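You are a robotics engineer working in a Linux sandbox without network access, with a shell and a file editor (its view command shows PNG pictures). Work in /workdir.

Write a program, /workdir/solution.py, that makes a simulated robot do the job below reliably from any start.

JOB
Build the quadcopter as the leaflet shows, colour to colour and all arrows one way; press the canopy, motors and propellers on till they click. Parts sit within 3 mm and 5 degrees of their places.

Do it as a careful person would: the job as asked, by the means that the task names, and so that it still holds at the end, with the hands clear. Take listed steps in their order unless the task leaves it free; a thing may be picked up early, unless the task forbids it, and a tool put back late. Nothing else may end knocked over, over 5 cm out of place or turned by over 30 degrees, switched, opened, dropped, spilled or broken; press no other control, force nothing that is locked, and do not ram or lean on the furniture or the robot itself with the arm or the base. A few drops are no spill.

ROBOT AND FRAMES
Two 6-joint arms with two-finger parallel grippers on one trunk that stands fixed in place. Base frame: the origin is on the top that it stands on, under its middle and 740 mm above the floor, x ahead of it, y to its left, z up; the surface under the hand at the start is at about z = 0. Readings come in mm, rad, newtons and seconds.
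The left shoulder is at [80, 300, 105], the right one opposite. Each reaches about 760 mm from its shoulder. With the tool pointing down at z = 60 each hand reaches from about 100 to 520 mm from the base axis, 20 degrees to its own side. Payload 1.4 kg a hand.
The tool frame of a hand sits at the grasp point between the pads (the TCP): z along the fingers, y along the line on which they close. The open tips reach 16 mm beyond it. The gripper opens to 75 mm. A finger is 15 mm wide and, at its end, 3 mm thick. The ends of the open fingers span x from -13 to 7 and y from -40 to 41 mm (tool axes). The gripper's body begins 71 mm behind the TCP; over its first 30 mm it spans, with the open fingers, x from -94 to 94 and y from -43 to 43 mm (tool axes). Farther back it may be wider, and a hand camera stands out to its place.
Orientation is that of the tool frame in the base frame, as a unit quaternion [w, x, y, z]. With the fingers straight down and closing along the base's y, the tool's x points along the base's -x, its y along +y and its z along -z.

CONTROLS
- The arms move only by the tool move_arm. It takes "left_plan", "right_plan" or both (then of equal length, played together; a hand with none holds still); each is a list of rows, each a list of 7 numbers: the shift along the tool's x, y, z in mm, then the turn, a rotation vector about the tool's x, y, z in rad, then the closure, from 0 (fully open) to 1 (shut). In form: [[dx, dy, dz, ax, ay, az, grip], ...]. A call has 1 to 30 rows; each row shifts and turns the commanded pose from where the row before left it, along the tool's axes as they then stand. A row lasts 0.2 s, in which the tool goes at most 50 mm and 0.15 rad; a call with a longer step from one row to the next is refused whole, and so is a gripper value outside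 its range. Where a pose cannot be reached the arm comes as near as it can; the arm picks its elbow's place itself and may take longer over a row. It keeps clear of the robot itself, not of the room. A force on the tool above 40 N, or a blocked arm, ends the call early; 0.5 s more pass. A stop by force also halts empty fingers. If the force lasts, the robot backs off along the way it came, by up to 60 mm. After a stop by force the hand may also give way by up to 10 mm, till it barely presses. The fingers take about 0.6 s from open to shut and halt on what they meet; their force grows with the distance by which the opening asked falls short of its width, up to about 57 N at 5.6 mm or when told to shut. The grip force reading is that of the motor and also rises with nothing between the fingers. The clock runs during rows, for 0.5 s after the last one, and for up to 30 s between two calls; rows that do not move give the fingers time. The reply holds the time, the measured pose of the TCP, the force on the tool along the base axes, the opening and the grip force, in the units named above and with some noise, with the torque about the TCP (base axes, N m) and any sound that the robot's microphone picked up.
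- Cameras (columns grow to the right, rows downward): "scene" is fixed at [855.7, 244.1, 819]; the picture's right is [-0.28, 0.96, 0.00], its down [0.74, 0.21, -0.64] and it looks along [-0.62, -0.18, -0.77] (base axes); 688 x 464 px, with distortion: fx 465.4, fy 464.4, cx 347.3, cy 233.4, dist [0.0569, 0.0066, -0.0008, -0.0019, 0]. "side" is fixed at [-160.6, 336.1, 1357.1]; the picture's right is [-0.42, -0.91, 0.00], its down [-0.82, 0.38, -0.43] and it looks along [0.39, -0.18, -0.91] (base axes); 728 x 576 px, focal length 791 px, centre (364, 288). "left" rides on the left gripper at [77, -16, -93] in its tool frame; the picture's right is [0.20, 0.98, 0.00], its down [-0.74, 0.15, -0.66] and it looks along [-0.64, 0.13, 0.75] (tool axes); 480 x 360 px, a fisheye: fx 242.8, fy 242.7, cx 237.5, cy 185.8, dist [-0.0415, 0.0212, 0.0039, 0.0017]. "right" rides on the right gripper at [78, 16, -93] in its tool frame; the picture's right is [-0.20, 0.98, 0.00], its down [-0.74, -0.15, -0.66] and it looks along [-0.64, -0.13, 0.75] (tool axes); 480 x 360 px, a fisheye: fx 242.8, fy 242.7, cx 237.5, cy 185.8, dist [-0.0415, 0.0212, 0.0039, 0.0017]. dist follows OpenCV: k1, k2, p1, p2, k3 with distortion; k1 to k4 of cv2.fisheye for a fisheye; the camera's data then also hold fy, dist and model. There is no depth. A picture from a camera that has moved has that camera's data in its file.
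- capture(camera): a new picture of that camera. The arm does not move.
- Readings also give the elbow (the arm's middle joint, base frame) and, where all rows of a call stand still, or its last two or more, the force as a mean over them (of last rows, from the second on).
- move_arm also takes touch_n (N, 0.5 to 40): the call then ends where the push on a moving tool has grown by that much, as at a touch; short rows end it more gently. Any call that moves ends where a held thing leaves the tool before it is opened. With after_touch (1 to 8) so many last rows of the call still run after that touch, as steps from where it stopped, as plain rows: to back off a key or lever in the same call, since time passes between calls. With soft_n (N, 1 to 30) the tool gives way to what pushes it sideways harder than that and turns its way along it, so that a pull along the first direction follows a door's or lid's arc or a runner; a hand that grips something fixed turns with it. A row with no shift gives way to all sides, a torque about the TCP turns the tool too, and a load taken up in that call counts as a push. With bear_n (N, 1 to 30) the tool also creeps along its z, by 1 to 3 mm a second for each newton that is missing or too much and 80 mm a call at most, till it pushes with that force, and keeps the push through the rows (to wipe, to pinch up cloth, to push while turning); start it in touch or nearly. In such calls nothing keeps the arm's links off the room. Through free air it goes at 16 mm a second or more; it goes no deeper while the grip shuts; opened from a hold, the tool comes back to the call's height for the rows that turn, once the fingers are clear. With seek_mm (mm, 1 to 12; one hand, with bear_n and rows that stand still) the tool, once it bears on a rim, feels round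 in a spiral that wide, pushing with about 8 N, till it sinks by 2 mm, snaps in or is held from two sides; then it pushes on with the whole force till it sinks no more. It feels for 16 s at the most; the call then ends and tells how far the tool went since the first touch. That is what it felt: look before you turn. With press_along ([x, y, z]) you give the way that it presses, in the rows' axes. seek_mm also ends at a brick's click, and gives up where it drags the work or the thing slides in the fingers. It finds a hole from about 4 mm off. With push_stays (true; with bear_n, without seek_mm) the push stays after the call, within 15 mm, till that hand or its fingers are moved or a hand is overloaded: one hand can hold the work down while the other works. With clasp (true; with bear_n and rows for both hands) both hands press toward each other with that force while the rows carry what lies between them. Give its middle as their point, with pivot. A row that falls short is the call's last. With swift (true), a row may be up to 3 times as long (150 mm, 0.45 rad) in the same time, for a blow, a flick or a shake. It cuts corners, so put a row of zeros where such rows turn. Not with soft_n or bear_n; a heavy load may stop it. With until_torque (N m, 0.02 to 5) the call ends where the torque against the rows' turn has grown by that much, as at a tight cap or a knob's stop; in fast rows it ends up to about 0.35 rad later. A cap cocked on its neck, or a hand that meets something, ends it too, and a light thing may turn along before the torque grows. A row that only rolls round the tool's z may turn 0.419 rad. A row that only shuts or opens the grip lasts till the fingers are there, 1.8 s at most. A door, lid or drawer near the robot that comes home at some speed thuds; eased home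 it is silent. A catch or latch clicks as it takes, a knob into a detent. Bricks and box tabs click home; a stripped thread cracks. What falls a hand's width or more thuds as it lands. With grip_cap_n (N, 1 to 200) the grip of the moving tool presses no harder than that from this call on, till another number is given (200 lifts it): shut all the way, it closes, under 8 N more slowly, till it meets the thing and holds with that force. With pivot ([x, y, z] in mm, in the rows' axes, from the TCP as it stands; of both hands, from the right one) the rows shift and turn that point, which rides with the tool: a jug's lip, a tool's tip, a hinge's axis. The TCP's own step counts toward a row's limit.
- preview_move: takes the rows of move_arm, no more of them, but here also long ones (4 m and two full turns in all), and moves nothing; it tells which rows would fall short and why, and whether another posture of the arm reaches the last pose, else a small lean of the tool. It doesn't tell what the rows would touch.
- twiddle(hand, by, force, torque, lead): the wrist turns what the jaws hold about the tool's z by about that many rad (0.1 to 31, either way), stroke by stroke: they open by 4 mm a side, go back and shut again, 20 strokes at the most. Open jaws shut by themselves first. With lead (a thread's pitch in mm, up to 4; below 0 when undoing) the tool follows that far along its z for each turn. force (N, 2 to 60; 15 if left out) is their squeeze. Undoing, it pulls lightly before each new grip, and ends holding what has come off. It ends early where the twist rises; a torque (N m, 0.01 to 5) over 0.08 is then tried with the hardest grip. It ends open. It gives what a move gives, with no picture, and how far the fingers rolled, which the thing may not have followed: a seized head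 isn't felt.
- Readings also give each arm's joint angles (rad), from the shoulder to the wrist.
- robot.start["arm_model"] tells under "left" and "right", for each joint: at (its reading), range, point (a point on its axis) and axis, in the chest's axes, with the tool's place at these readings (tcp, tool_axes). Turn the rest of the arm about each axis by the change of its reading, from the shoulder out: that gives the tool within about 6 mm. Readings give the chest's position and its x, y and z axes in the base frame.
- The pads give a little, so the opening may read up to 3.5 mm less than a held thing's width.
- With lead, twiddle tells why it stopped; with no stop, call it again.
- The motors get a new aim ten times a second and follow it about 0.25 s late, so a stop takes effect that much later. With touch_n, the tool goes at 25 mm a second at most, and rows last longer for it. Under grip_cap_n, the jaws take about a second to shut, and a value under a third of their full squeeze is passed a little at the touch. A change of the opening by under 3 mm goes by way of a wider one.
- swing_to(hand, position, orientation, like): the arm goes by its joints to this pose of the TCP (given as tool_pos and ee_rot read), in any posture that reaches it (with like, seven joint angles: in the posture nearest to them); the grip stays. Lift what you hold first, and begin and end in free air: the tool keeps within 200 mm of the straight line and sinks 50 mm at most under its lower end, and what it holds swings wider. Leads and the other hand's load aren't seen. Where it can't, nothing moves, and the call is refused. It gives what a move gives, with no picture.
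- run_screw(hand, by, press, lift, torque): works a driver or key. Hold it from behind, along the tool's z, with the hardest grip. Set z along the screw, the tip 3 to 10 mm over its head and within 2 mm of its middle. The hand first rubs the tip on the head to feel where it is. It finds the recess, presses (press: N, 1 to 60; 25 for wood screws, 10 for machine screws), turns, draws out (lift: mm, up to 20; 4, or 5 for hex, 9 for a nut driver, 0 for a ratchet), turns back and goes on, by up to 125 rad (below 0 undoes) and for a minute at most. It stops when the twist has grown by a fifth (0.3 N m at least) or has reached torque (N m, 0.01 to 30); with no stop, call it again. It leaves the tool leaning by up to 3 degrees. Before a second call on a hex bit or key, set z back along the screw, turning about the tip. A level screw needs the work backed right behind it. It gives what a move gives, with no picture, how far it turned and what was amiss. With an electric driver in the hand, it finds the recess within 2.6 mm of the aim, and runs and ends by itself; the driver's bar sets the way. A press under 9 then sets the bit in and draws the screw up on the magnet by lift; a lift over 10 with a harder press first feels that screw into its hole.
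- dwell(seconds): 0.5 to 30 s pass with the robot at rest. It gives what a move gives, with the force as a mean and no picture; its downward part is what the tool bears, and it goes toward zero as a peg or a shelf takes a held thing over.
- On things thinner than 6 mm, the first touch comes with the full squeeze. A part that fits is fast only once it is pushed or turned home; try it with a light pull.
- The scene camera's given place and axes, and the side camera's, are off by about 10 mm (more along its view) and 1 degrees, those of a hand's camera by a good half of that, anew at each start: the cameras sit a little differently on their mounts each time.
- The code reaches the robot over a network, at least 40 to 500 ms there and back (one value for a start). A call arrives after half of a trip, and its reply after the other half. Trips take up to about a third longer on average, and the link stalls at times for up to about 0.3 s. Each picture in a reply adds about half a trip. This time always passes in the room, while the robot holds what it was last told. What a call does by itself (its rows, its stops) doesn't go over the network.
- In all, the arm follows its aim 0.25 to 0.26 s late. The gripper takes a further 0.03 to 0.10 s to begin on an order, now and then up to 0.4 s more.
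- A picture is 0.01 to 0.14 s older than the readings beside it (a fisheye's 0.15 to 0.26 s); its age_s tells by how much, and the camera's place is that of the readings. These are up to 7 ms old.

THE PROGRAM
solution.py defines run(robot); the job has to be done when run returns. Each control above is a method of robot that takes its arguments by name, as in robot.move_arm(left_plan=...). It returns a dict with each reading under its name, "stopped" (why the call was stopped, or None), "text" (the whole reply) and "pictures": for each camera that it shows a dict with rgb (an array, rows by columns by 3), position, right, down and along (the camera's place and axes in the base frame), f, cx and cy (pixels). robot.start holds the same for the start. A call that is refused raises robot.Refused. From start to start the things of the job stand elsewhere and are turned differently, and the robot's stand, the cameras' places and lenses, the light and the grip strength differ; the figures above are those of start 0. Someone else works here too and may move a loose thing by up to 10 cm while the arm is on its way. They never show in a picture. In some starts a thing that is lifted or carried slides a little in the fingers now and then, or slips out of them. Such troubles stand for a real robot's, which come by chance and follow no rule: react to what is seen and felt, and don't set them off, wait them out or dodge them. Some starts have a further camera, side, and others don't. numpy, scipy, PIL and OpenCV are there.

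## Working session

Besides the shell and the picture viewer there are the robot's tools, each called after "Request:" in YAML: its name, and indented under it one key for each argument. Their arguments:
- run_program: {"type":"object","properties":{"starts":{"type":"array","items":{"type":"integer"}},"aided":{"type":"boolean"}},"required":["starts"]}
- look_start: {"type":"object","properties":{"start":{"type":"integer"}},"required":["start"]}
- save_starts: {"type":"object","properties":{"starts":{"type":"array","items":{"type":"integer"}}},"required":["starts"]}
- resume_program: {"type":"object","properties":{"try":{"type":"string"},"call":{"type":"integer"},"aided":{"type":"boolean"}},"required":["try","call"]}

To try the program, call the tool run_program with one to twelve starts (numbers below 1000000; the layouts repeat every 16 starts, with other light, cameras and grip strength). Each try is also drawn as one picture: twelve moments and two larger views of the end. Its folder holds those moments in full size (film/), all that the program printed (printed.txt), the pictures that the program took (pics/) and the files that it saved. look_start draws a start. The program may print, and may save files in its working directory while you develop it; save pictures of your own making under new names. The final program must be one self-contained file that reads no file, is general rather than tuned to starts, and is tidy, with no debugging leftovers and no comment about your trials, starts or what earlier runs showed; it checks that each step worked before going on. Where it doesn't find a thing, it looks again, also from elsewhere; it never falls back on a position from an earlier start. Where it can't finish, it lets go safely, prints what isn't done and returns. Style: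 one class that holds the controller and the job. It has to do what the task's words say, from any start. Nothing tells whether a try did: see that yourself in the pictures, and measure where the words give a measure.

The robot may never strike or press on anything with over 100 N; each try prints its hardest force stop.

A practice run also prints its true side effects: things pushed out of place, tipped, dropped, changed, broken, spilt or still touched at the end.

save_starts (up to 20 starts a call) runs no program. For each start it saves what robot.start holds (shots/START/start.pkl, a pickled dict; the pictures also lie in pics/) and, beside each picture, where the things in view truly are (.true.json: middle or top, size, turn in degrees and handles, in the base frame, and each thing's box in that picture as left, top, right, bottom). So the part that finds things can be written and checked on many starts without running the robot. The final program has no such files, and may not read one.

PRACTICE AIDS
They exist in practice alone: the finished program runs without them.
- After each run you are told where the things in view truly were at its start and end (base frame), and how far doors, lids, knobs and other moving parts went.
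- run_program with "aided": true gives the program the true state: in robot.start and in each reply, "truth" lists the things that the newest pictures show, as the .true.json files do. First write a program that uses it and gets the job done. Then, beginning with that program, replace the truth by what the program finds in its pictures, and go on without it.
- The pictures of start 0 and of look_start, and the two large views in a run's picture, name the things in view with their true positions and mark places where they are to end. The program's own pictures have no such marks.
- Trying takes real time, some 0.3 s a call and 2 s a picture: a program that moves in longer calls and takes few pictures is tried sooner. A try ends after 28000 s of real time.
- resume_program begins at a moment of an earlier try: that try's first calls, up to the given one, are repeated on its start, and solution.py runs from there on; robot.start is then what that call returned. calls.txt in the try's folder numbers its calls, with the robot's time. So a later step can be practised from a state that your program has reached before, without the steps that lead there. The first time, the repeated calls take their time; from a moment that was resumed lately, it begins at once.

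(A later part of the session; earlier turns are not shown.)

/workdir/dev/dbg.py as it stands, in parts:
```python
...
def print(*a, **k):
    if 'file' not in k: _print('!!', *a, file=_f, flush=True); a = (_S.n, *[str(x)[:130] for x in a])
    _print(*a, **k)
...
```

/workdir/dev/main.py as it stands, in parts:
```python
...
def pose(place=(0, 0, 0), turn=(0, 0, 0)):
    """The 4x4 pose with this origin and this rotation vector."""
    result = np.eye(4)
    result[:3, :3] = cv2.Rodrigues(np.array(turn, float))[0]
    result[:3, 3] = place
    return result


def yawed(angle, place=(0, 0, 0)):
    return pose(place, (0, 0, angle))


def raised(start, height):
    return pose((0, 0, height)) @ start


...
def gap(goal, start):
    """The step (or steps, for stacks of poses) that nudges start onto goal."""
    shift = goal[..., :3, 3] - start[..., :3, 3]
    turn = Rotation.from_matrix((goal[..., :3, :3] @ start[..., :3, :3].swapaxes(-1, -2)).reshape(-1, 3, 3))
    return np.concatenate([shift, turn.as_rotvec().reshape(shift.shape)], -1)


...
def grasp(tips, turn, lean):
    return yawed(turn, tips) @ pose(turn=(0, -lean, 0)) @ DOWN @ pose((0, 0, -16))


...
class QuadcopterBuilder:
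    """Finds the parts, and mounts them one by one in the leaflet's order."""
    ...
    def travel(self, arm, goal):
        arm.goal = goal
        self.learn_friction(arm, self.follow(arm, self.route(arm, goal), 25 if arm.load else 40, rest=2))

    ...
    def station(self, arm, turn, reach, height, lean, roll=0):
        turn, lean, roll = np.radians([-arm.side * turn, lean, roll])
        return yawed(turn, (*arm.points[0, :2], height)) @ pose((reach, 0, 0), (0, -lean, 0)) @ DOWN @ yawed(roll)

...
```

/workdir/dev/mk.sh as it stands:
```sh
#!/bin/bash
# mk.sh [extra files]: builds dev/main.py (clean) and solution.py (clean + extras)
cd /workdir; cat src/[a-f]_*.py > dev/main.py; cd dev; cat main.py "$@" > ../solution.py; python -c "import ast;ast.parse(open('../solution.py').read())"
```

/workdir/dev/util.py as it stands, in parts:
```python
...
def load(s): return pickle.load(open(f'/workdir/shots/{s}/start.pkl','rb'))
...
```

```bash
cd /workdir/dev; cat mock.py; cat e8.py; ./lg 021_start22 325 362
```

```text
# kinematic dry run: perfect perception, checks plans and paths
import sys,time
import main as M
from main import *
from util import load,truth
np.set_printoptions(precision=1,suppress=True,linewidth=220)
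LEAF={3:(538,137,-85),5:(609,8,-99),7:(597,-37,-96),6:(636,235,-85),10:(627,-136,-85),13:(574,-150,-87)}
class Mock(QuadcopterBuilder):
    def __init__(s,n):
        s.n=n; s.calls=0; s.min={}; s.notes=[]; M.print=lambda *a:s.notes.append('['+str(a[0])+']')
        super().__init__(Record(start=load(n),Refused=OSError,preview_move=lambda **k:{'text':''})); s.TR=truth(n); s.bare[:]=True
        for k,x in s.TR.items():
            if 'tray' in k: s.bare&=(np.abs(apply(inv(yawed(np.radians(x['yaw']),x['centre'])),TABLE)[...,:2])>np.array(x['size'][:2])/2+5).any(-1)
        for t in s.things:
            x=[x for k,x in s.TR.items() if k.endswith(t.name)]
            if not x: s.parts=[p for p in s.parts if p is not t]; s.notes.append('-'+t.name); continue
            x=x[0]; t.pose=yawed(np.radians(x['yaw']),(*x['centre'][:2],x['centre'][2]-t.shape.corners[:,2].max()/2)); t.lost=False; t.eyes=[[0,0,0],[99,0,0]]
            if x.get('tilt',0)>60: t.pose=yawed(np.radians(x['yaw']),x['centre'])@pose(turn=(np.pi/2,0,0))@pose((0,0,-8))
    def find_camera(s,arm,p): pass
    def recover(s):
        s.failed.append(s.working.goal)
        if len(s.failed)>1: raise KeyError
    def look(s,arm,*a,**k):
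        s.calls+=1
        for t in s.things: t.lost=False
        if getattr(s,'flat',None): s.flat[0].pose=s.flat[1]; s.flat=None
        return {t.name for t in s.things}
    def send(s,arm,aims,rest=1,**k):
        s.calls+=1; A=np.vstack([arm.aim,*aims]); T=linkage(arm,A)[0]; g=gap(T[1:],T[:-1])
        assert norm(g[:,:3],axis=1).max()<50 and norm(g[:,3:],axis=1).max()<.15,g
        who=sys._getframe(2).f_code.co_name
        if who in('travel',) or sys._getframe(3).f_code.co_name in ('settle','rise'):
            P=apply(true_tool(arm,A)[0],hand_points(int(75*(1-arm.grip)),arm.side)).reshape(-1,3); d={'mast':(np.hypot(P[:,0],P[:,1])-np.where(P[:,2]<80,50,25)).min()}
            if s.n in LEAF:
                x,y,a=LEAF[s.n]; Q=apply(inv(yawed(np.radians(a+90),(x,y,0))),P); d['leaf']=np.max([(-96+.3*Q[:,2]-Q[:,0])*.96,np.abs(Q[:,1])-210,Q[:,2]-265],0).min()
            for k,v in d.items(): s.min[k]=min(s.min.get(k,(1e9,)),(int(v),getattr(s,'cur','')+who[0]))
        arm.aim=A[-1]; arm.trail=TRAIL.copy(); arm.bias*=0
        for a in A: arm.angles=np.clip(arm.angles,a-TRAIL,a+TRAIL)
        arm.opening=max(75*(1-arm.grip),getattr(s,'w',0))
    def press(s,arm,f): s.heard='snap'*(len(f)>1); s.calls+=2
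    def plan(s,part):
        arm,g,h,w=super().plan(part); s.w=w-1; s.cur=part.name[0]+part.kind[:2]; sh=joint_angles(arm,part.pose@g)[1]
        s.notes.append(f'{s.cur}:{arm.name[0]}{180.1-tilt_of(g)*57.3:.0f}'+'c'*int(abs(g-h).max()>.01)+(f'~{sh:.0f}' if sh>.5 else '')); return arm,g,h,w
    def let_go(s,arm):
        p=arm.load; super().let_go(arm); s.w=0
        if p.pose[2,3]<12: s.notes.append(f'DOWN{p.pose[:2,3].astype(int)}t{tilt_of(p.pose)*57.3:.0f}')
        if tilt_of(p.pose)>1: s.flat=p,p.pose
if __name__=='__main__':
  for n in [int(a) for a in sys.argv[1:]] or range(16):
    t0=time.time(); B=Mock(n)
    try: B.build()
    except KeyError: B.notes.append(f'FAIL {B.where(B.parts[0])[:3,3]}')
    print(n,f'{time.time()-t0:.0f}s',B.calls,*[x for x in B.notes if not x.endswith(('l0','r0'))],B.min)
class _B2(_B):
    def build(s):
        s.parts.sort(key=lambda p: p.name != 'red propeller')
        while s.unseen_views: s.look_from(*s.unseen_views.pop(0))
        p = s.parts[0]
        for _ in range(3):
            try:
                s.find(p)
                if tilt_of(p.pose) < .5: break
                s.pick(p); s.put_down(p.holder, p)
            except RuntimeError as e: print(e); s.recover()
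        s.parts.insert(7, s.parts.pop(0))
        super().build()
_B = _B2
325 l secure>press_home>settle [332.4 193. 73.7] w 0.0 F [0 -1 2] 
326 l secure>press_home>lower [332.7 193.5 72.1] w 0.0 F [1 0 3] heard: snap
327 l secure>press_home>press [332.8 193.7 72.3] w 0.0 F [-3 1 0] 
328 l secure>press_home>draw_off [335. 193.2 98. ] w 0.0 F [-1 0 -3] 
329 l secure>press_home>draw_off>rise [335.5 193.2 97.9] w 0.0 F [0 0 0] 
== SITS green propeller True [1.3 -0.2 3.2] tilt 1.0 yaw -0.2
== PICK yellow propeller left [81.3 424.5 0.3] tilt 0.4 lean 10 10 q [-1.7 -0.2 2.5 1. 1.5 0.4]
331 l pick>travel [79.4 426.1 92.8] w 75.0 F [1 3 2] 
332 l pick>confirm LOOK ypr98
333 l pick>settle [79.7 425.1 78.6] w 26.5 F [2 0 2] left hand out of reach, approached as far as the arm can: row 4 (row 4: the arm would meet the robot's body; short by
!! yellow propeller: the left arm fell short
334 l recover>rise [78.7 426.6 93.7] w 26.5 F [2 -2 -3] 
336 l recover LOOK ypr95
337 preview left hand would fall short: row 6, 7, 8 (row 6: the arm would meet the robot's body; short by 24.0 mm and 0.0 rad; another posture of the arm reaches the last
338 preview left hand would fall short: row 18, 19, 20 (row 18: the arm would meet the robot's body; short by 6.0 mm and 0.0 rad; no clear posture reaches the last pose f
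339 preview left hand would fall short: row 7, 8 (row 7: the arm would meet the robot's body; short by 7.0 mm and 0.0 rad; no clear posture reaches the last pose from her
340 preview left hand would fall short: row 6, 7, 8 (row 6: the arm would meet the robot's body; short by 24.0 mm and 0.0 rad; no clear posture reaches the last pose from
341 preview left hand would fall short: row 6, 7, 8 (row 6: the arm would meet the robot's body; short by 9.0 mm and 0.0 rad; no clear posture reaches the last pose from 
342 preview left hand would fall short: row 19, 20 (row 19: the arm would meet the robot's body; short by 13.0 mm and 0.0 rad; no clear posture reaches the last pose from
343 preview left hand would fall short: row 19, 20 (row 19: the arm would meet the robot's body; short by 19.0 mm and 0.0 rad; no clear posture reaches the last pose from
== PICK yellow propeller left [81.7 423.9 0.8] tilt 0.5 lean 30 32 q [-1.6 0.3 2.2 1.2 1.5 0.4]
345 l pick>travel [78.9 434.1 100.5] w 75.0 F [-1 -3 0] 
346 l pick>confirm LOOK ypr91
347 l pick>settle [79.4 432.6 69.2] w 22.0 F [-2 1 2] left hand out of reach, approached as far as the arm can: row 7 (row 7: the arm would meet the robot's body; short b
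!! yellow propeller: the left arm fell short
348 l recover>rise [79.7 432.8 98.9] w 22.0 F [0 0 -2] 
350 l recover LOOK ypr90
351 preview left hand would fall short: row 6, 7, 8, 9 (row 6: the arm would meet the robot's body; short by 8.0 mm and 0.0 rad; no clear posture reaches the last pose fr
352 preview left hand would fall short: row 8 (row 8: the arm would meet the robot's body; short by 7.0 mm and 0.0 rad; no clear posture reaches the last pose from here; 
353 preview left hand would fall short: row 7, 8, 9 (row 7: the arm would meet the robot's body; short by 22.0 mm and 0.0 rad; no clear posture reaches the last pose from
== PICK yellow propeller left [81.7 423.9 0.8] tilt 0.5 lean 30 30 q [-1.8 0.2 2.3 1.2 1.4 0.3]
355 l pick>travel [76.6 430.9 96.7] w 75.0 F [0 2 1] 
356 l pick>confirm LOOK ypr95
357 l pick>settle [76.2 431.4 77.6] w 21.2 F [1 0 2] left hand out of reach, approached as far as the arm can: row 5 (row 5: the arm would meet the robot's body; short by
!! yellow propeller: the left arm fell short
358 l recover>rise [76.9 432.1 93. ] w 21.2 F [0 0 -3] 
360 l recover LOOK ypr88
361 preview left hand would fall short: row 19, 20 (row 19: the arm would meet the robot's body; short by 24.0 mm and 0.0 rad; no clear posture reaches the last pose from
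362 preview left hand would fall short: row 8 (row 8: the arm would meet the robot's body; short by 7.0 mm and 0.0 rad; no clear posture reaches the last pose from here; 
```

```bash
cd /workdir/dev; cat > q1.py <<'E'
import pickle,sys,numpy as np
np.set_printoptions(precision=3,suppress=True,linewidth=200)
st,log=pickle.load(open('/workdir/runs/021_start22/log.pkl','rb'))
for n in (330,333,337,338,344,347):
    k,kw,r=log[n-1]; print('-----',n,k); 
    for a,b in kw.items(): print(a,np.array(b))
    print(r['text'][:900])
print(st['arm_model']['left'])
E
python q1.py
```

```text
----- 330 preview_move
left_plan [[  8.947   0.026   0.318   0.001  -0.001   0.      1.   ]
 [  9.05    0.004   0.615   0.001  -0.001   0.      1.   ]
 [  9.143  -0.018   0.913   0.001  -0.001   0.      1.   ]
 [ -0.      0.      0.     -0.     -0.      0.      1.   ]
 [ 26.389  76.782   2.188   0.011   0.032  -0.41    1.   ]
 [ 17.194  74.743   1.636   0.017   0.029  -0.41    1.   ]
 [  8.544  71.851   1.072   0.023   0.028  -0.41    1.   ]
 [  0.      0.     -0.     -0.     -0.      0.      1.   ]
 [  0.52   68.186   0.494   0.03    0.028  -0.41    1.   ]
 [ -6.806  63.834  -0.099   0.036   0.029  -0.41    1.   ]
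 [-13.372  58.892  -0.706   0.043   0.032  -0.409   1.   ]
 [ -0.      0.     -0.     -0.      0.     -0.      1.   ]
 [ 18.355  16.12    0.835  -0.001   0.001  -0.      1.   ]
 [ 18.479  15.162   3.041  -0.001   0.001  -0.      1.   ]
 [ 18.397  14.109   5.189  -0.001   0.001  -0.      1.   ]
 [ -0.      0.      0.      0.      0.      0.      1.   ]
 [ -6.335  -1.485  24.217  -0.     -0.      0.      1.   ]
 [ -3.722  -0.235  24.151  -0.     -0.      0.      1.   ]
 [ -1.137   0.97   23.764  -0.     -0.      0.      1.   ]
 [  4.164   3.725   3.713   0.     -0.      0.      1.   ]
 [ -0.12    0.144  -0.015   0.     -0.      0.      1.   ]]
every row is in reach
----- 333 move_arm
left_plan [[-2.4   -2.7    5.1    0.003  0.019 -0.004  0.647]
 [-1.1   -0.3    5.5    0.001 -0.    -0.     0.647]
 [-1.    -0.1    5.6    0.001 -0.    -0.     0.647]
 [-0.8   -0.2    5.5    0.001 -0.    -0.     0.647]
 [-1.    -0.1    5.5    0.    -0.     0.     0.647]
 [-0.8   -0.1    5.5    0.    -0.     0.     0.647]
 [-0.8   -0.     5.5    0.    -0.     0.     0.647]
 [-1.    -0.2    5.5    0.    -0.     0.     0.647]
 [-0.8   -0.1    5.6    0.    -0.     0.     0.647]
 [-0.8    0.     5.5    0.    -0.     0.     0.647]
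 [ 0.     0.     0.     0.     0.     0.     0.647]]
time_s: 656.5
left_tool_pos: [75.8, 424.7, 77.5]
left_ee_rot: [0.053, 0.865, -0.495, 0.066]
left_force: [1.6, -0.3, 1.9]
left_wrist_torque: [-0.07, -0.02, 0.01]
left_gripper_width: 26.5
left_grip_force: 0.1
left_joint angles: [-1.66, -0.253, 0.0, 2.278, 1.279, 1.524, 0.44]
left_elbow: [63.9, 254.0, 360.9]
left hand out of reach, approached as far as the arm can: row 4 (row 4: the arm would meet the robot's body; short by 5.0 mm and 0.0 rad)
right_tool_pos: [204.7, -397.2, 138.9]
right_ee_rot: [0.009, 0.304, 0.953, 0.001]
right_force: [0.0, 0.0, 0.0]
right_wrist_torque: [-0.02, 0.0, -0.01]
right_gripper_width: 75.0
right_grip_force: 0.1
right_joint angles: [-0.602, -0.218, 0.0, 1.962, 1.382, 1.564, 0.016]
right_elbow: [29.1, -279.1, 363.0]
left joints allow a turn about the tool's z of: [2.793, -1.745]
chest position: [0.1, -0.0, 105.1]
chest axes: [[1.0, 0.0, 0.0], [0.0, 1.0, 0.0], [0.0,
----- 337 preview_move
left_plan [[  0.219   0.405  -0.436  -0.002   0.113   0.007   0.647]
 [ -0.641   0.039  -0.861   0.007   0.113   0.005   0.647]
 [ -1.517  -0.243  -1.329   0.016   0.112   0.002   0.647]
 [  0.     -0.      0.     -0.     -0.      0.      0.647]
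 [-14.259  -0.689  20.477  -0.     -0.      0.      0.647]
 [-11.958   0.116  21.127  -0.     -0.      0.      0.647]
 [ -9.62    0.881  21.518  -0.     -0.      0.      0.647]
 [  2.701   3.642   4.944  -0.      0.      0.      0.647]
 [ -0.157   0.222  -0.086  -0.      0.      0.      0.647]]
left hand would fall short: row 6, 7, 8 (row 6: the arm would meet the robot's body; short by 24.0 mm and 0.0 rad; another posture of the arm reaches the last pose)
----- 338 preview_move
left_plan [[-18.292 -14.169  -6.138   0.001  -0.001   0.001   0.647]
 [-18.388 -15.257  -3.997   0.001  -0.001   0.001   0.647]
 [-18.277 -16.249  -1.794   0.001  -0.001   0.001   0.647]
 [  0.      0.      0.      0.     -0.     -0.      0.647]
 [  1.096  -0.771   0.395  -0.009  -0.062   0.002   0.647]
 [  0.815  -0.901   0.119  -0.005  -0.062   0.      0.647]
 [  0.54   -1.039  -0.142  -0.002  -0.062  -0.001   0.647]
 [  0.     -0.      0.      0.      0.      0.      0.647]
 [  0.272  -1.199  -0.136   0.002  -0.062  -0.003   0.647]
 [  0.023  -1.357  -0.369   0.005  -0.062  -0.005   0.647]
 [ -0.214  -1.521  -0.586   0.009  -0.061  -0.007   0.647]
 [ -0.      0.      0.      0.     -0.      0.      0.647]
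 [ 18.579  17.599  -6.161  -0.001   0.001   0.      0.647]
 [ 18.901  16.948  -3.397  -0.001   0.001   0.      0.647]
 [ 18.967  16.122  -0.696  -0.001   0.001   0.      0.647]
 [  0.      0.     -0.     -0.     -0.     -0.      0.647]
 [  2.726  -2.038  24.256  -0.      0.      0.      0.647]
 [  4.736  -0.384  23.801  -0.      0.      0.      0.647]
 [  6.682   1.249  23.081  -0.      0.      0.      0.647]
 [  5.025   3.902   2.127  -0.     -0.     -0.      0.647]
 [ -0.032   0.037   0.008  -0.     -0.     -0.      0.647]]
left hand would fall short: row 18, 19, 20 (row 18: the arm would meet the robot's body; short by 6.0 mm and 0.0 rad; no clear posture reaches the last pose from here)
----- 344 preview_move
left_plan [[  0.14   -0.616  -2.582  -0.048   0.093   0.018   0.647]
 [ -0.488  -0.913  -2.609  -0.048   0.093   0.018   0.647]
 [ -1.119  -1.206  -2.675  -0.047   0.093   0.018   0.647]
 [  0.     -0.      0.     -0.      0.      0.      0.647]
 [-13.776  -4.589  20.983  -0.013   0.021  -0.001   0.647]
 [-11.595  -3.719  21.942  -0.013   0.021  -0.001   0.647]
 [ -9.375  -2.835  22.672  -0.013   0.021  -0.001   0.647]
 [  2.614   2.632   5.589  -0.      0.     -0.      0.647]
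 [ -0.112   0.164  -0.029  -0.      0.     -0.      0.647]]
every row is in reach
----- 347 move_arm
left_plan [[-1.3   -1.     3.     0.006  0.005 -0.014  0.713]
 [-3.1   -1.2    5.9   -0.003  0.007 -0.001  0.713]
 [-2.8   -1.     5.9   -0.003  0.007 -0.001  0.713]
 [-2.7   -1.     6.    -0.003  0.007 -0.001  0.713]
 [-3.    -1.3    5.8   -0.005  0.007  0.003  0.713]
 [-2.9   -1.2    5.9   -0.005  0.007  0.003  0.713]
 [-2.6   -1.1    5.9   -0.005  0.007  0.003  0.713]
 [-3.2   -1.2    5.7   -0.004  0.007  0.     0.713]
 [-3.1   -1.2    5.8   -0.004  0.007  0.     0.713]
 [-2.9   -1.2    5.9   -0.004  0.007 -0.     0.713]
 [ 0.     0.     0.     0.     0.     0.     0.713]]
time_s: 665.5
left_tool_pos: [75.5, 431.5, 69.1]
left_ee_rot: [0.202, 0.825, -0.502, 0.162]
left_force: [-1.9, 0.9, 1.7]
left_wrist_torque: [-0.05, -0.03, 0.05]
left_gripper_width: 22.0
left_grip_force: 0.0
left_joint angles: [-1.63, 0.145, 0.0, 2.117, 1.403, 1.536, 0.408]
left_elbow: [57.0, 358.0, 366.0]
left hand out of reach, approached as far as the arm can: row 7 (row 7: the arm would meet the robot's body; short by 7.0 mm and 0.017 rad)
right_tool_pos: [204.7, -397.2, 138.9]
right_ee_rot: [0.009, 0.304, 0.953, 0.001]
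right_force: [-0.1, 0.3, 0.6]
right_wrist_torque: [0.0, 0.01, 0.06]
right_gripper_width: 75.0
right_grip_force: 0.1
right_joint angles: [-0.602, -0.218, 0.0, 1.962, 1.382, 1.564, 0.016]
right_elbow: [29.1, -279.1, 363.0]
left joints allow a turn about the tool's z of: [2.618, -1.745]
chest position: [0.1, -0.0, 105.1]
chest axes: [[1.0, 0.0, 0.0], [0.0, 1.0, 0.0], [0.0
{'at': [0.00855, 0.43616, 0.0, 1.33046, 1.38405, 1.55666, 0.00908], 'range': [[-2.58309, 3.01942], [-1.53589, 2.05949], [0.0, 0.0], [0.03491, 3.05433], [-1.53589, 1.53589], [0.03491, 3.10669], [-2.05949, 2.05949]], 'point': [[60.0, 300.0, -40.9], [80.0, 299.8, 0.0], [80.0, 299.8, 0.0], [191.5, 298.8, 239.3], [443.5, 296.7, 250.5], [482.4, 296.4, 176.1], [442.5, 296.2, 141.2]], 'axis': [[0.0, 0.0, -1.0], [0.0086, 1.0, 0.0], [0.0, 0.0, 0.0], [0.0086, 1.0, 0.0], [0.0086, 1.0, 0.0], [0.9999, -0.0086, -0.009], [0.0092, 0.0141, 0.9999]], 'slides': [False, False, False, False, False, False, False], 'tcp': [397.3, 294.3, 10.6], 'tool_axes': [[-1.0, -0.0004, 0.0092], [-0.0006, 0.9999, -0.0141], [-0.0092, -0.0141, -0.9999]]}
```

```bash
cd /workdir; ls runs/021_start22 | head -30; ls runs/021_start22/film; ls shots | head -30; ls shots/6 shots/6/pics
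```

```text
calls.txt
dbg.txt
film
film.png
log.pkl
o0004.jpg
o0007.jpg
o0010.jpg
o0013.jpg
o0016.jpg
o0019.jpg
o0022.jpg
o0025.jpg
o0028.jpg
o0031.jpg
o0034.jpg
o0037.jpg
o0040.jpg
o0042.jpg
o0047.jpg
o0051.jpg
o0053.jpg
o0064.jpg
o0067.jpg
o0069.jpg
o0073.jpg
o0076.jpg
o0078.jpg
o0089.jpg
o0092.jpg
00_0s.png
01_26s.png
02_66s.png
03_101s.png
04_130s.png
05_163s.png
06_233s.png
07_297s.png
08_374s.png
09_468s.png
10_649s.png
11_749s.png
0
1
10
11
12
13
14
15
2
3
4
5
6
7
8
9
shots/6:
pics
start.pkl

shots/6/pics:
000_left.json
000_left.png
000_left.true.json
000_right.json
000_right.png
000_right.true.json
000_scene.json
000_scene.png
000_scene.true.json
000_side.json
000_side.png
000_side.true.json
```

```bash
cd /workdir/dev; cat > e9.py <<'E'

import pickle, re
def run(robot):
    B = QuadcopterBuilder(robot); arm = B.arms[0]; arm.errors[:] = 0
    out = []
    def probe(tool, grip, step=5, top=130):
        hs = np.arange(top, -1, -step)
        path = np.array([arm.command] + [raised(tool, h) for h in hs])
        rows = [[*r, grip] for r in gap(inv(path[:-1]) @ path[1:], pose()).tolist()]
        t = robot.preview_move(left_plan=rows)['text']
        m = re.search(r'\(row (\d+): ([^;]*); short by ([\d.]+)', t)
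        res = (int(hs[int(m.group(1)) - 1]), m.group(2), float(m.group(3))) if m else None
        out.append((tool, grip, step, res, t)); return res
    def short(r): return '  ok' if r is None else f"{r[0]:3d}{'B' if 'body' in r[1] else r[1].split()[-1][0]}"
    for turn in (-80, -45, 0):
        B.travel(arm, B.station(arm, turn, 170, 150, 0))
        print('turn', turn)
        def tl(reach, roll, lean):
            a = -np.radians(turn)
            return yawed(a, (60, 300, 5)) @ pose((reach, 0, 0)) @ grasp((0, 0, 0), np.radians(roll), np.radians(lean))
        if turn == -80:
            for grip in (0, .65, 1):
                for step in (5, 26, 130):
                    print('grip', grip, 'step', step, *[short(probe(tl(r, -22, l), grip, step)) for l in (10, 30) for r in (115, 120, 125, 130, 135, 140)])
        for lean in (-20, 0, 10, 20, 30, 40) if turn == -80 else (0, 20):
            for roll in (-90, -60, -30, 0, 30, 60, 90):
                print('lean', lean, 'roll', roll, *[short(probe(tl(r, roll, lean), .65)) for r in (90, 100, 110, 120, 130, 140, 150, 160)])
    print({o[3][1] for o in out if o[3]})
    pickle.dump(out, open('probe.pkl', 'wb'))
E
./mk.sh e9.py
```

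```text
(no output)
```

Request:
run_program:
  starts: [22]
  aided: true

```text
start 22: the program ran to its end; ended at 146 s after 671 calls; force stops 0; side effects: none; picture: runs/022_start22/film.png
truly, at the start (base frame, mm): quadcopter frame middle [398.0, 134.0, 22.0], turned 177.0 degrees; flight battery middle [362.0, 260.0, 9.0], turned 158.0 degrees; flight board middle [368.0, 484.0, 17.0], turned 117.0 degrees; canopy middle [390.0, -55.0, 26.0], turned -90.0 degrees; red motor middle [271.0, 109.0, 15.0], turned 138.0 degrees; green motor middle [375.0, 20.0, 19.0], turned 35.0 degrees; yellow motor middle [207.0, 382.0, 15.0], turned -167.0 degrees; blue motor middle [197.0, 126.0, 15.0], turned 128.0 degrees; red propeller middle [471.0, 444.0, 8.0], turned -40.0 degrees; green propeller middle [137.0, -101.0, 8.0], turned 157.0 degrees; yellow propeller middle [84.0, 428.0, 8.0], turned 123.0 degrees; blue propeller middle [452.0, 10.0, 9.0], turned 8.0 degrees; first quadcopter tray middle [330.0, 395.0, 6.0], turned -90.0 degrees; quadcopter leaflet middle [636.0, 235.0, 133.0], turned -85.0 degrees; second quadcopter tray middle [330.0, -55.0, 6.0], turned -90.0 degrees; purple plug middle [536.0, 601.0, 7.0], turned 90.0 degrees
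truly, at the end (base frame, mm): quadcopter frame middle [398.0, 134.0, 22.0], turned 177.0 degrees; flight battery middle [362.0, 260.0, 9.0], turned 158.0 degrees; flight board middle [368.0, 484.0, 17.0], turned 117.0 degrees; canopy middle [390.0, -55.0, 26.0], turned -90.0 degrees; red motor middle [271.0, 109.0, 15.0], turned 138.0 degrees; green motor middle [375.0, 20.0, 19.0], turned 35.0 degrees; yellow motor middle [207.0, 382.0, 15.0], turned -167.0 degrees; blue motor middle [197.0, 126.0, 15.0], turned 128.0 degrees; red propeller middle [471.0, 444.0, 8.0], turned -40.0 degrees; green propeller middle [137.0, -101.0, 8.0], turned 157.0 degrees; yellow propeller middle [84.0, 428.0, 8.0], turned 123.0 degrees; blue propeller middle [452.0, 10.0, 9.0], turned 8.0 degrees; first quadcopter tray middle [330.0, 395.0, 6.0], turned -90.0 degrees; second quadcopter tray middle [330.0, -55.0, 6.0], turned -90.0 degrees; quadcopter leaflet middle [636.0, 235.0, 133.0], turned -85.0 degrees
 roll 90 130s 130s 130s 130s 130s 130s 130s 130s
lean 30 roll -90 130s 130s 130s 130s 130s 130s 130s 130s
lean 30 roll -60 130s 130s 130s 130s  65B  50B  35B  20B
lean 30 roll -30 130s  80B  90B  90B  85B  80B  75B  65B
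lean 30 roll 0 125B 120B 120B 115B 115B 110B 110B 105B
lean 30 roll 30  90B  75B  60B  50B  50B  35B  20B   5B
lean 30 roll 60 130s 130s 130s 130s  60B  50B  45B  25B
lean 30 roll 90 130s 130s 130s 130s 130s 130s 130s 130s
lean 40 roll -90 130s 130s 130s 130s 130s 130s 130s 130s
lean 40 roll -60 130s 130s 130s 130s 130s 130s  35B  25B
lean 40 roll -30 130s 130s 130s  95B 100B 100B  95B  90B
lean 40 roll 0 130B 130B 130B 130B 130B 130B 130B 125B
lean 40 roll 30 130s 130s 125s  65B  55B  40B  30B  20B
lean 40 roll 60 130s 130s 130s 130s 130s 130s  45B  30B
lean 40 roll 90 130s 130s 130s 130s 130s 130s 130s 130s
turn -45
lean 0 roll -90 130s 130s 130s 130s 130s   ok   ok   ok
lean 0 roll -60 130s 130s 130s  30B   ok   ok   ok   ok
lean 0 roll -30 130s 130s  60B  55B  45B  35B  15B   ok
lean 0 roll 0 130s  80B  70B  60B  50B  40B  30B   5B
lean 0 roll 30 130s 130s  50B  10B   ok   ok   ok   ok
lean 0 roll 60 130s 130s 130s  30B   5B   ok   ok   ok
lean 0 roll 90 130s 130s 130s 130s 130s  10B   ok   ok
lean 20 roll -90 130s 130s 130s 130s 130s 130s 130s 130s
lean 20 roll -60 130s 130s  85B  70B  55B  25B   ok   ok
lean 20 roll -30  90B  80B  80B  80B  75B  65B  55B  45B
lean 20 roll 0 115B 110B 105B  95B  95B  90B  85B  80B
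lean 20 roll 30  80B  55B  50B  30B  10B   ok   ok   ok
lean 20 roll 60 130s 130s  80B  70B  50B   ok   ok   ok
lean 20 roll 90 130s 130s 130s 130s 130s 130s 130s 130s
turn 0
lean 0 roll -90 130s 130s 130s 130s 130s   ok   ok   ok
lean 0 roll -60 130s 130s 130s  30B   ok   ok   ok   ok
lean 0 roll -30 130s 130s  60B  55B  45B  35B  15B   ok
lean 0 roll 0 130s 130s  65B  60B  50B  40B  30B   5B
lean 0 roll 30 130s 130s   ok   ok   ok   ok   ok   ok
lean 0 roll 60 130s 130s 130s   ok   ok   ok   ok   ok
lean 0 roll 90 130s 130s 130s 130s 130s   ok   ok   ok
lean 20 roll -90 130s 130s 130s 130s 130s 130s 130s 130s
lean 20 roll -60 130s 130s  85B  70B  55B  25B   ok   ok
lean 20 roll -30  85B  80B  85B  80B  75B  65B  60B  45B
lean 20 roll 0 115B 110B 105B  95B  95B  90B  85B  80B
lean 20 roll 30  75B  55B  35B  15B   ok   ok   ok   ok
lean 20 roll 60 130s 130s  80B  70B  50B   ok   ok   ok
lean 20 roll 90 130s 130s 130s 130s 130s 130s 130s 130s
{"the arm would meet the robot's body", 'joint 4 at its end (1 is at the shoulder)'}
```

```bash
cd /workdir; head -42 runs/022_start22/printed.txt
```

```text
turn -80
grip 0 step 5  75B  75B  70B  70B  65B  65B 105B 105B 105B 105B 105B 105B
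grip 0 step 26  78B  78B  52B  52B  52B  52B 104B 104B 104B 104B 104B 104B
grip 0 step 130   0B   0B   0B   0B   0B   0B   0B   0B   0B   0B   0B   0B
grip 0.65 step 5  75B  75B  70B  70B  65B  65B 105B 105B 105B 105B 105B 105B
grip 0.65 step 26  78B  78B  52B  52B  52B  52B 104B 104B 104B 104B 104B 104B
grip 0.65 step 130   0B   0B   0B   0B   0B   0B   0B   0B   0B   0B   0B   0B
grip 1 step 5  75B  75B  70B  70B  65B  65B 105B 105B 105B 105B 105B 105B
grip 1 step 26  78B  78B  52B  52B  52B  52B 104B 104B 104B 104B 104B 104B
grip 1 step 130   0B   0B   0B   0B   0B   0B   0B   0B   0B   0B   0B   0B
lean -20 roll -90 130s 130s 130s 130s 130s 130s 130s   ok
lean -20 roll -60 130s 130s 130s 130s 130s 130s 130s 130s
lean -20 roll -30 130s 130s 130s 130s 130s 130s 130s 130s
lean -20 roll 0 130s 130s 130s 130s 130s 130s 130s 130s
lean -20 roll 30 130s 130s 130s 130s 130s 130s 130s 130s
lean -20 roll 60 130s 130s 130s 130s 130s 130s 130s 130s
lean -20 roll 90 130s 130s 130s 130s 130s 130s 130s  10B
lean 0 roll -90 130s 130s 130s 130s 130s  50B  45B   5B
lean 0 roll -60 130s 130s 130s  50B  50B  35B   ok   ok
lean 0 roll -30 130s 130s  60B  55B  45B  35B  15B   ok
lean 0 roll 0 130s 130s  70B  60B  50B  40B  30B   5B
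lean 0 roll 30 130s 130s  50B  50B  50B   ok   ok   ok
lean 0 roll 60 130s 130s 130s  50B  50B  50B  35B   ok
lean 0 roll 90 130s 130s 130s 130s 130s  50B  45B  10B
lean 10 roll -90 130s 130s 130s 130s 130s  50B  45B  10B
lean 10 roll -60 130s 130s  80B  60B  50B  45B  15B   ok
lean 10 roll -30  85B  75B  70B  70B  60B  50B  45B  20B
lean 10 roll 0 105B  95B  90B  80B  75B  65B  60B  50B
lean 10 roll 30  75B  50B  50B  50B  50B  10B   ok   ok
lean 10 roll 60 130s 130s  80B  55B  50B  50B  40B   5B
lean 10 roll 90 130s 130s 130s 130s 130s  50B  45B   5B
lean 20 roll -90 130s 130s 130s 130s 130s 130s 130s 130s
lean 20 roll -60 130s 130s  85B  70B  55B  45B  25B   5B
lean 20 roll -30  90B  80B  80B  80B  75B  70B  60B  45B
lean 20 roll 0 115B 110B 105B  95B  95B  90B  85B  80B
lean 20 roll 30  80B  55B  50B  50B  50B  25B   0B   ok
lean 20 roll 60 130s 130s  85B  70B  50B  50B  40B  15B
lean 20 roll 90 130s 130s 130s 130s 130s 130s 130s 130s
lean 30 roll -90 130s 130s 130s 130s 130s 130s 130s 130s
lean 30 roll -60 130s 130s 130s 130s  65B  50B  35B  20B
lean 30 roll -30 130s  80B  90B  90B  85B  80B  75B  65B
lean 30 roll 0 125B 120B 120B 115B 115B 110B 110B 105B
```

```bash
cd /workdir; python -c "
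import cv2,numpy as np
a=cv2.imread('shots/6/pics/000_scene.png'); b=cv2.imread('shots/6/pics/000_side.png'); print(a.shape,b.shape)
c=cv2.imread('runs/021_start22/o0332.jpg')
a=cv2.resize(a[20:200,300:560],None,fx=3,fy=3,interpolation=cv2.INTER_CUBIC); b=cv2.resize(b[360:540,200:460],None,fx=3,fy=3,interpolation=cv2.INTER_CUBIC)
cv2.imwrite('v/a.png',np.hstack([a,b]))"
cd dev; cat > e9.py <<'E'

import pickle, re
def run(robot):
    B = QuadcopterBuilder(robot); arm = B.arms[0]; arm.errors[:] = 0
    def probe(tool, hs, grip=.65):
        path = np.array([arm.command] + [raised(tool, h) for h in hs])
        rows = [[*r, grip] for r in gap(inv(path[:-1]) @ path[1:], pose()).tolist()]
        t = robot.preview_move(left_plan=rows)['text']
        m = re.search(r'\(row (\d+): ([^;]*); short by ([\d.]+)', t)
        return (int(hs[int(m.group(1)) - 1]), m.group(2), float(m.group(3))) if m else None
    def short(r): return '   .' if r is None else f"{r[2]:3.0f}{'B' if 'body' in r[1] else 's'}"
    turn = -80
    B.travel(arm, B.station(arm, turn, 170, 150, 0))
    def tl(reach, roll, lean, turn=-80):
        return yawed(-np.radians(turn), (60, 300, 0)) @ pose((reach, 0, 0)) @ grasp((0, 0, 0), np.radians(roll), np.radians(lean))
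    for reach, roll, lean in ((126, 25, 10), (126, 30, 0), (135, 60, 0), (140, -90, 0), (130, 25, 20)):
        print(reach, roll, lean, *[short(probe(tl(reach, roll, lean), [100, h])) for h in range(70, -1, -5)])
    print('first blocked tip height, by turn (rows) and reach 110..170')
    for roll in (30, -60):
      for turn in range(-120, -29, 10):
        print(roll, turn, *[(lambda r: '   .' if r is None else f"{r[0]:3d}{'B' if 'body' in r[1] else 's'}")(probe(tl(r, roll, 0, turn), np.arange(80, -1, -4))) for r in range(110, 175, 5)])
E
./mk.sh e9.py
```

```text
(464, 688, 3) (576, 728, 3)
```

Request:
run_program:
  starts: [22]
  aided: true

```text
start 22: the program ran to its end; ended at 73 s after 336 calls; force stops 0; side effects: none; picture: runs/023_start22/film.png
truly, at the start (base frame, mm): quadcopter frame middle [398.0, 134.0, 22.0], turned 177.0 degrees; flight battery middle [362.0, 260.0, 9.0], turned 158.0 degrees; flight board middle [368.0, 484.0, 17.0], turned 117.0 degrees; canopy middle [390.0, -55.0, 26.0], turned -90.0 degrees; red motor middle [271.0, 109.0, 15.0], turned 138.0 degrees; green motor middle [375.0, 20.0, 19.0], turned 35.0 degrees; yellow motor middle [207.0, 382.0, 15.0], turned -167.0 degrees; blue motor middle [197.0, 126.0, 15.0], turned 128.0 degrees; red propeller middle [471.0, 444.0, 8.0], turned -40.0 degrees; green propeller middle [137.0, -101.0, 8.0], turned 157.0 degrees; yellow propeller middle [84.0, 428.0, 8.0], turned 123.0 degrees; blue propeller middle [452.0, 10.0, 9.0], turned 8.0 degrees; first quadcopter tray middle [330.0, 395.0, 6.0], turned -90.0 degrees; quadcopter leaflet middle [636.0, 235.0, 133.0], turned -85.0 degrees; second quadcopter tray middle [330.0, -55.0, 6.0],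 turned -90.0 degrees; purple plug middle [536.0, 601.0, 7.0], turned 90.0 degrees
truly, at the end (base frame, mm): quadcopter frame middle [398.0, 134.0, 22.0], turned 177.0 degrees; flight battery middle [362.0, 260.0, 9.0], turned 158.0 degrees; flight board middle [368.0, 484.0, 17.0], turned 117.0 degrees; canopy middle [390.0, -55.0, 26.0], turned -90.0 degrees; red motor middle [271.0, 109.0, 15.0], turned 138.0 degrees; green motor middle [375.0, 20.0, 19.0], turned 35.0 degrees; yellow motor middle [207.0, 382.0, 15.0], turned -167.0 degrees; blue motor middle [197.0, 126.0, 15.0], turned 128.0 degrees; red propeller middle [471.0, 444.0, 8.0], turned -40.0 degrees; green propeller middle [137.0, -101.0, 8.0], turned 157.0 degrees; yellow propeller middle [84.0, 428.0, 8.0], turned 123.0 degrees; blue propeller middle [452.0, 10.0, 9.0], turned 8.0 degrees; second quadcopter tray middle [330.0, -55.0, 6.0], turned -90.0 degrees; first quadcopter tray middle [330.0, 395.0, 6.0], turned -90.0 degrees
126 25 10    .    .    .   7B  13B  17B  21B  27B  32B  36B  43B  47B  52B  57B  62B
126 30 0    .    .    .   7B  12B  16B  21B  26B  31B  36B  41B  47B  52B  57B  62B
135 60 0    .    .    .   4B  10B  15B  21B  25B  31B  36B  41B  46B  49B  55B  60B
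140 -90 0    .    .    .   4B  10B  13B  18B  24B  29B  33B  39B  43B  49B  55B  60B
130 25 20    .    .    .    .   5B  10B  15B  20B  26B  30B  35B  40B  46B  51B  55B
first blocked tip height, by turn (rows) and reach 110..170
30 -120    .    .    .    .    .    .    .    .    .    .    .    .    .
30 -110    .    .    .    .    .    .    .    .    .    .    .    .    .
30 -100  44B    .    .    .    .    .    .    .    .    .    .    .    .
30 -90  56B  56B  56B  52B    .    .    .    .    .    .    .    .    .
30 -80  56B  56B  56B  56B  56B    .    .    .    .    .    .    .    .
30 -70  56B  56B  56B  56B  56B   8B    .    .    .    .    .    .    .
30 -60  56B  56B  56B  56B  20B    .    .    .    .    .    .    .    .
30 -50  56B  56B  48B  12B    .    .    .    .    .    .    .    .    .
30 -40  36B  12B    .    .    .    .    .    .    .    .    .    .    .
30 -30    .    .    .    .    .    .    .    .    .    .    .    .    .
-60 -120  76B  56B  56B  56B  56B  56B  36B  16B   4B    .    .    .    .
-60 -110  76B  56B  56B  56B  56B  56B  56B  52B  24B   8B    .    .    .
-60 -100  72B  56B  56B  56B  56B  56B  56B  56B  40B  16B   0B    .    .
-60 -90  76B  56B  56B  56B  56B  56B  56B  56B  24B   4B    .    .    .
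-60 -80  72B  56B  56B  56B  56B  56B  52B   4B    .    .    .    .    .
-60 -70  72B  56B  52B    .    .    .    .    .    .    .    .    .    .
-60 -60  76B  52B  36B    .    .    .    .    .    .    .    .    .    .
-60 -50  76B  52B  36B    .    .    .    .    .    .    .    .    .    .
-60 -40  72B  52B  36B    .    .    .    .    .    .    .    .    .    .
-60 -30  72B  52B  36B    .    .    .    .    .    .    .    .    .    .
```

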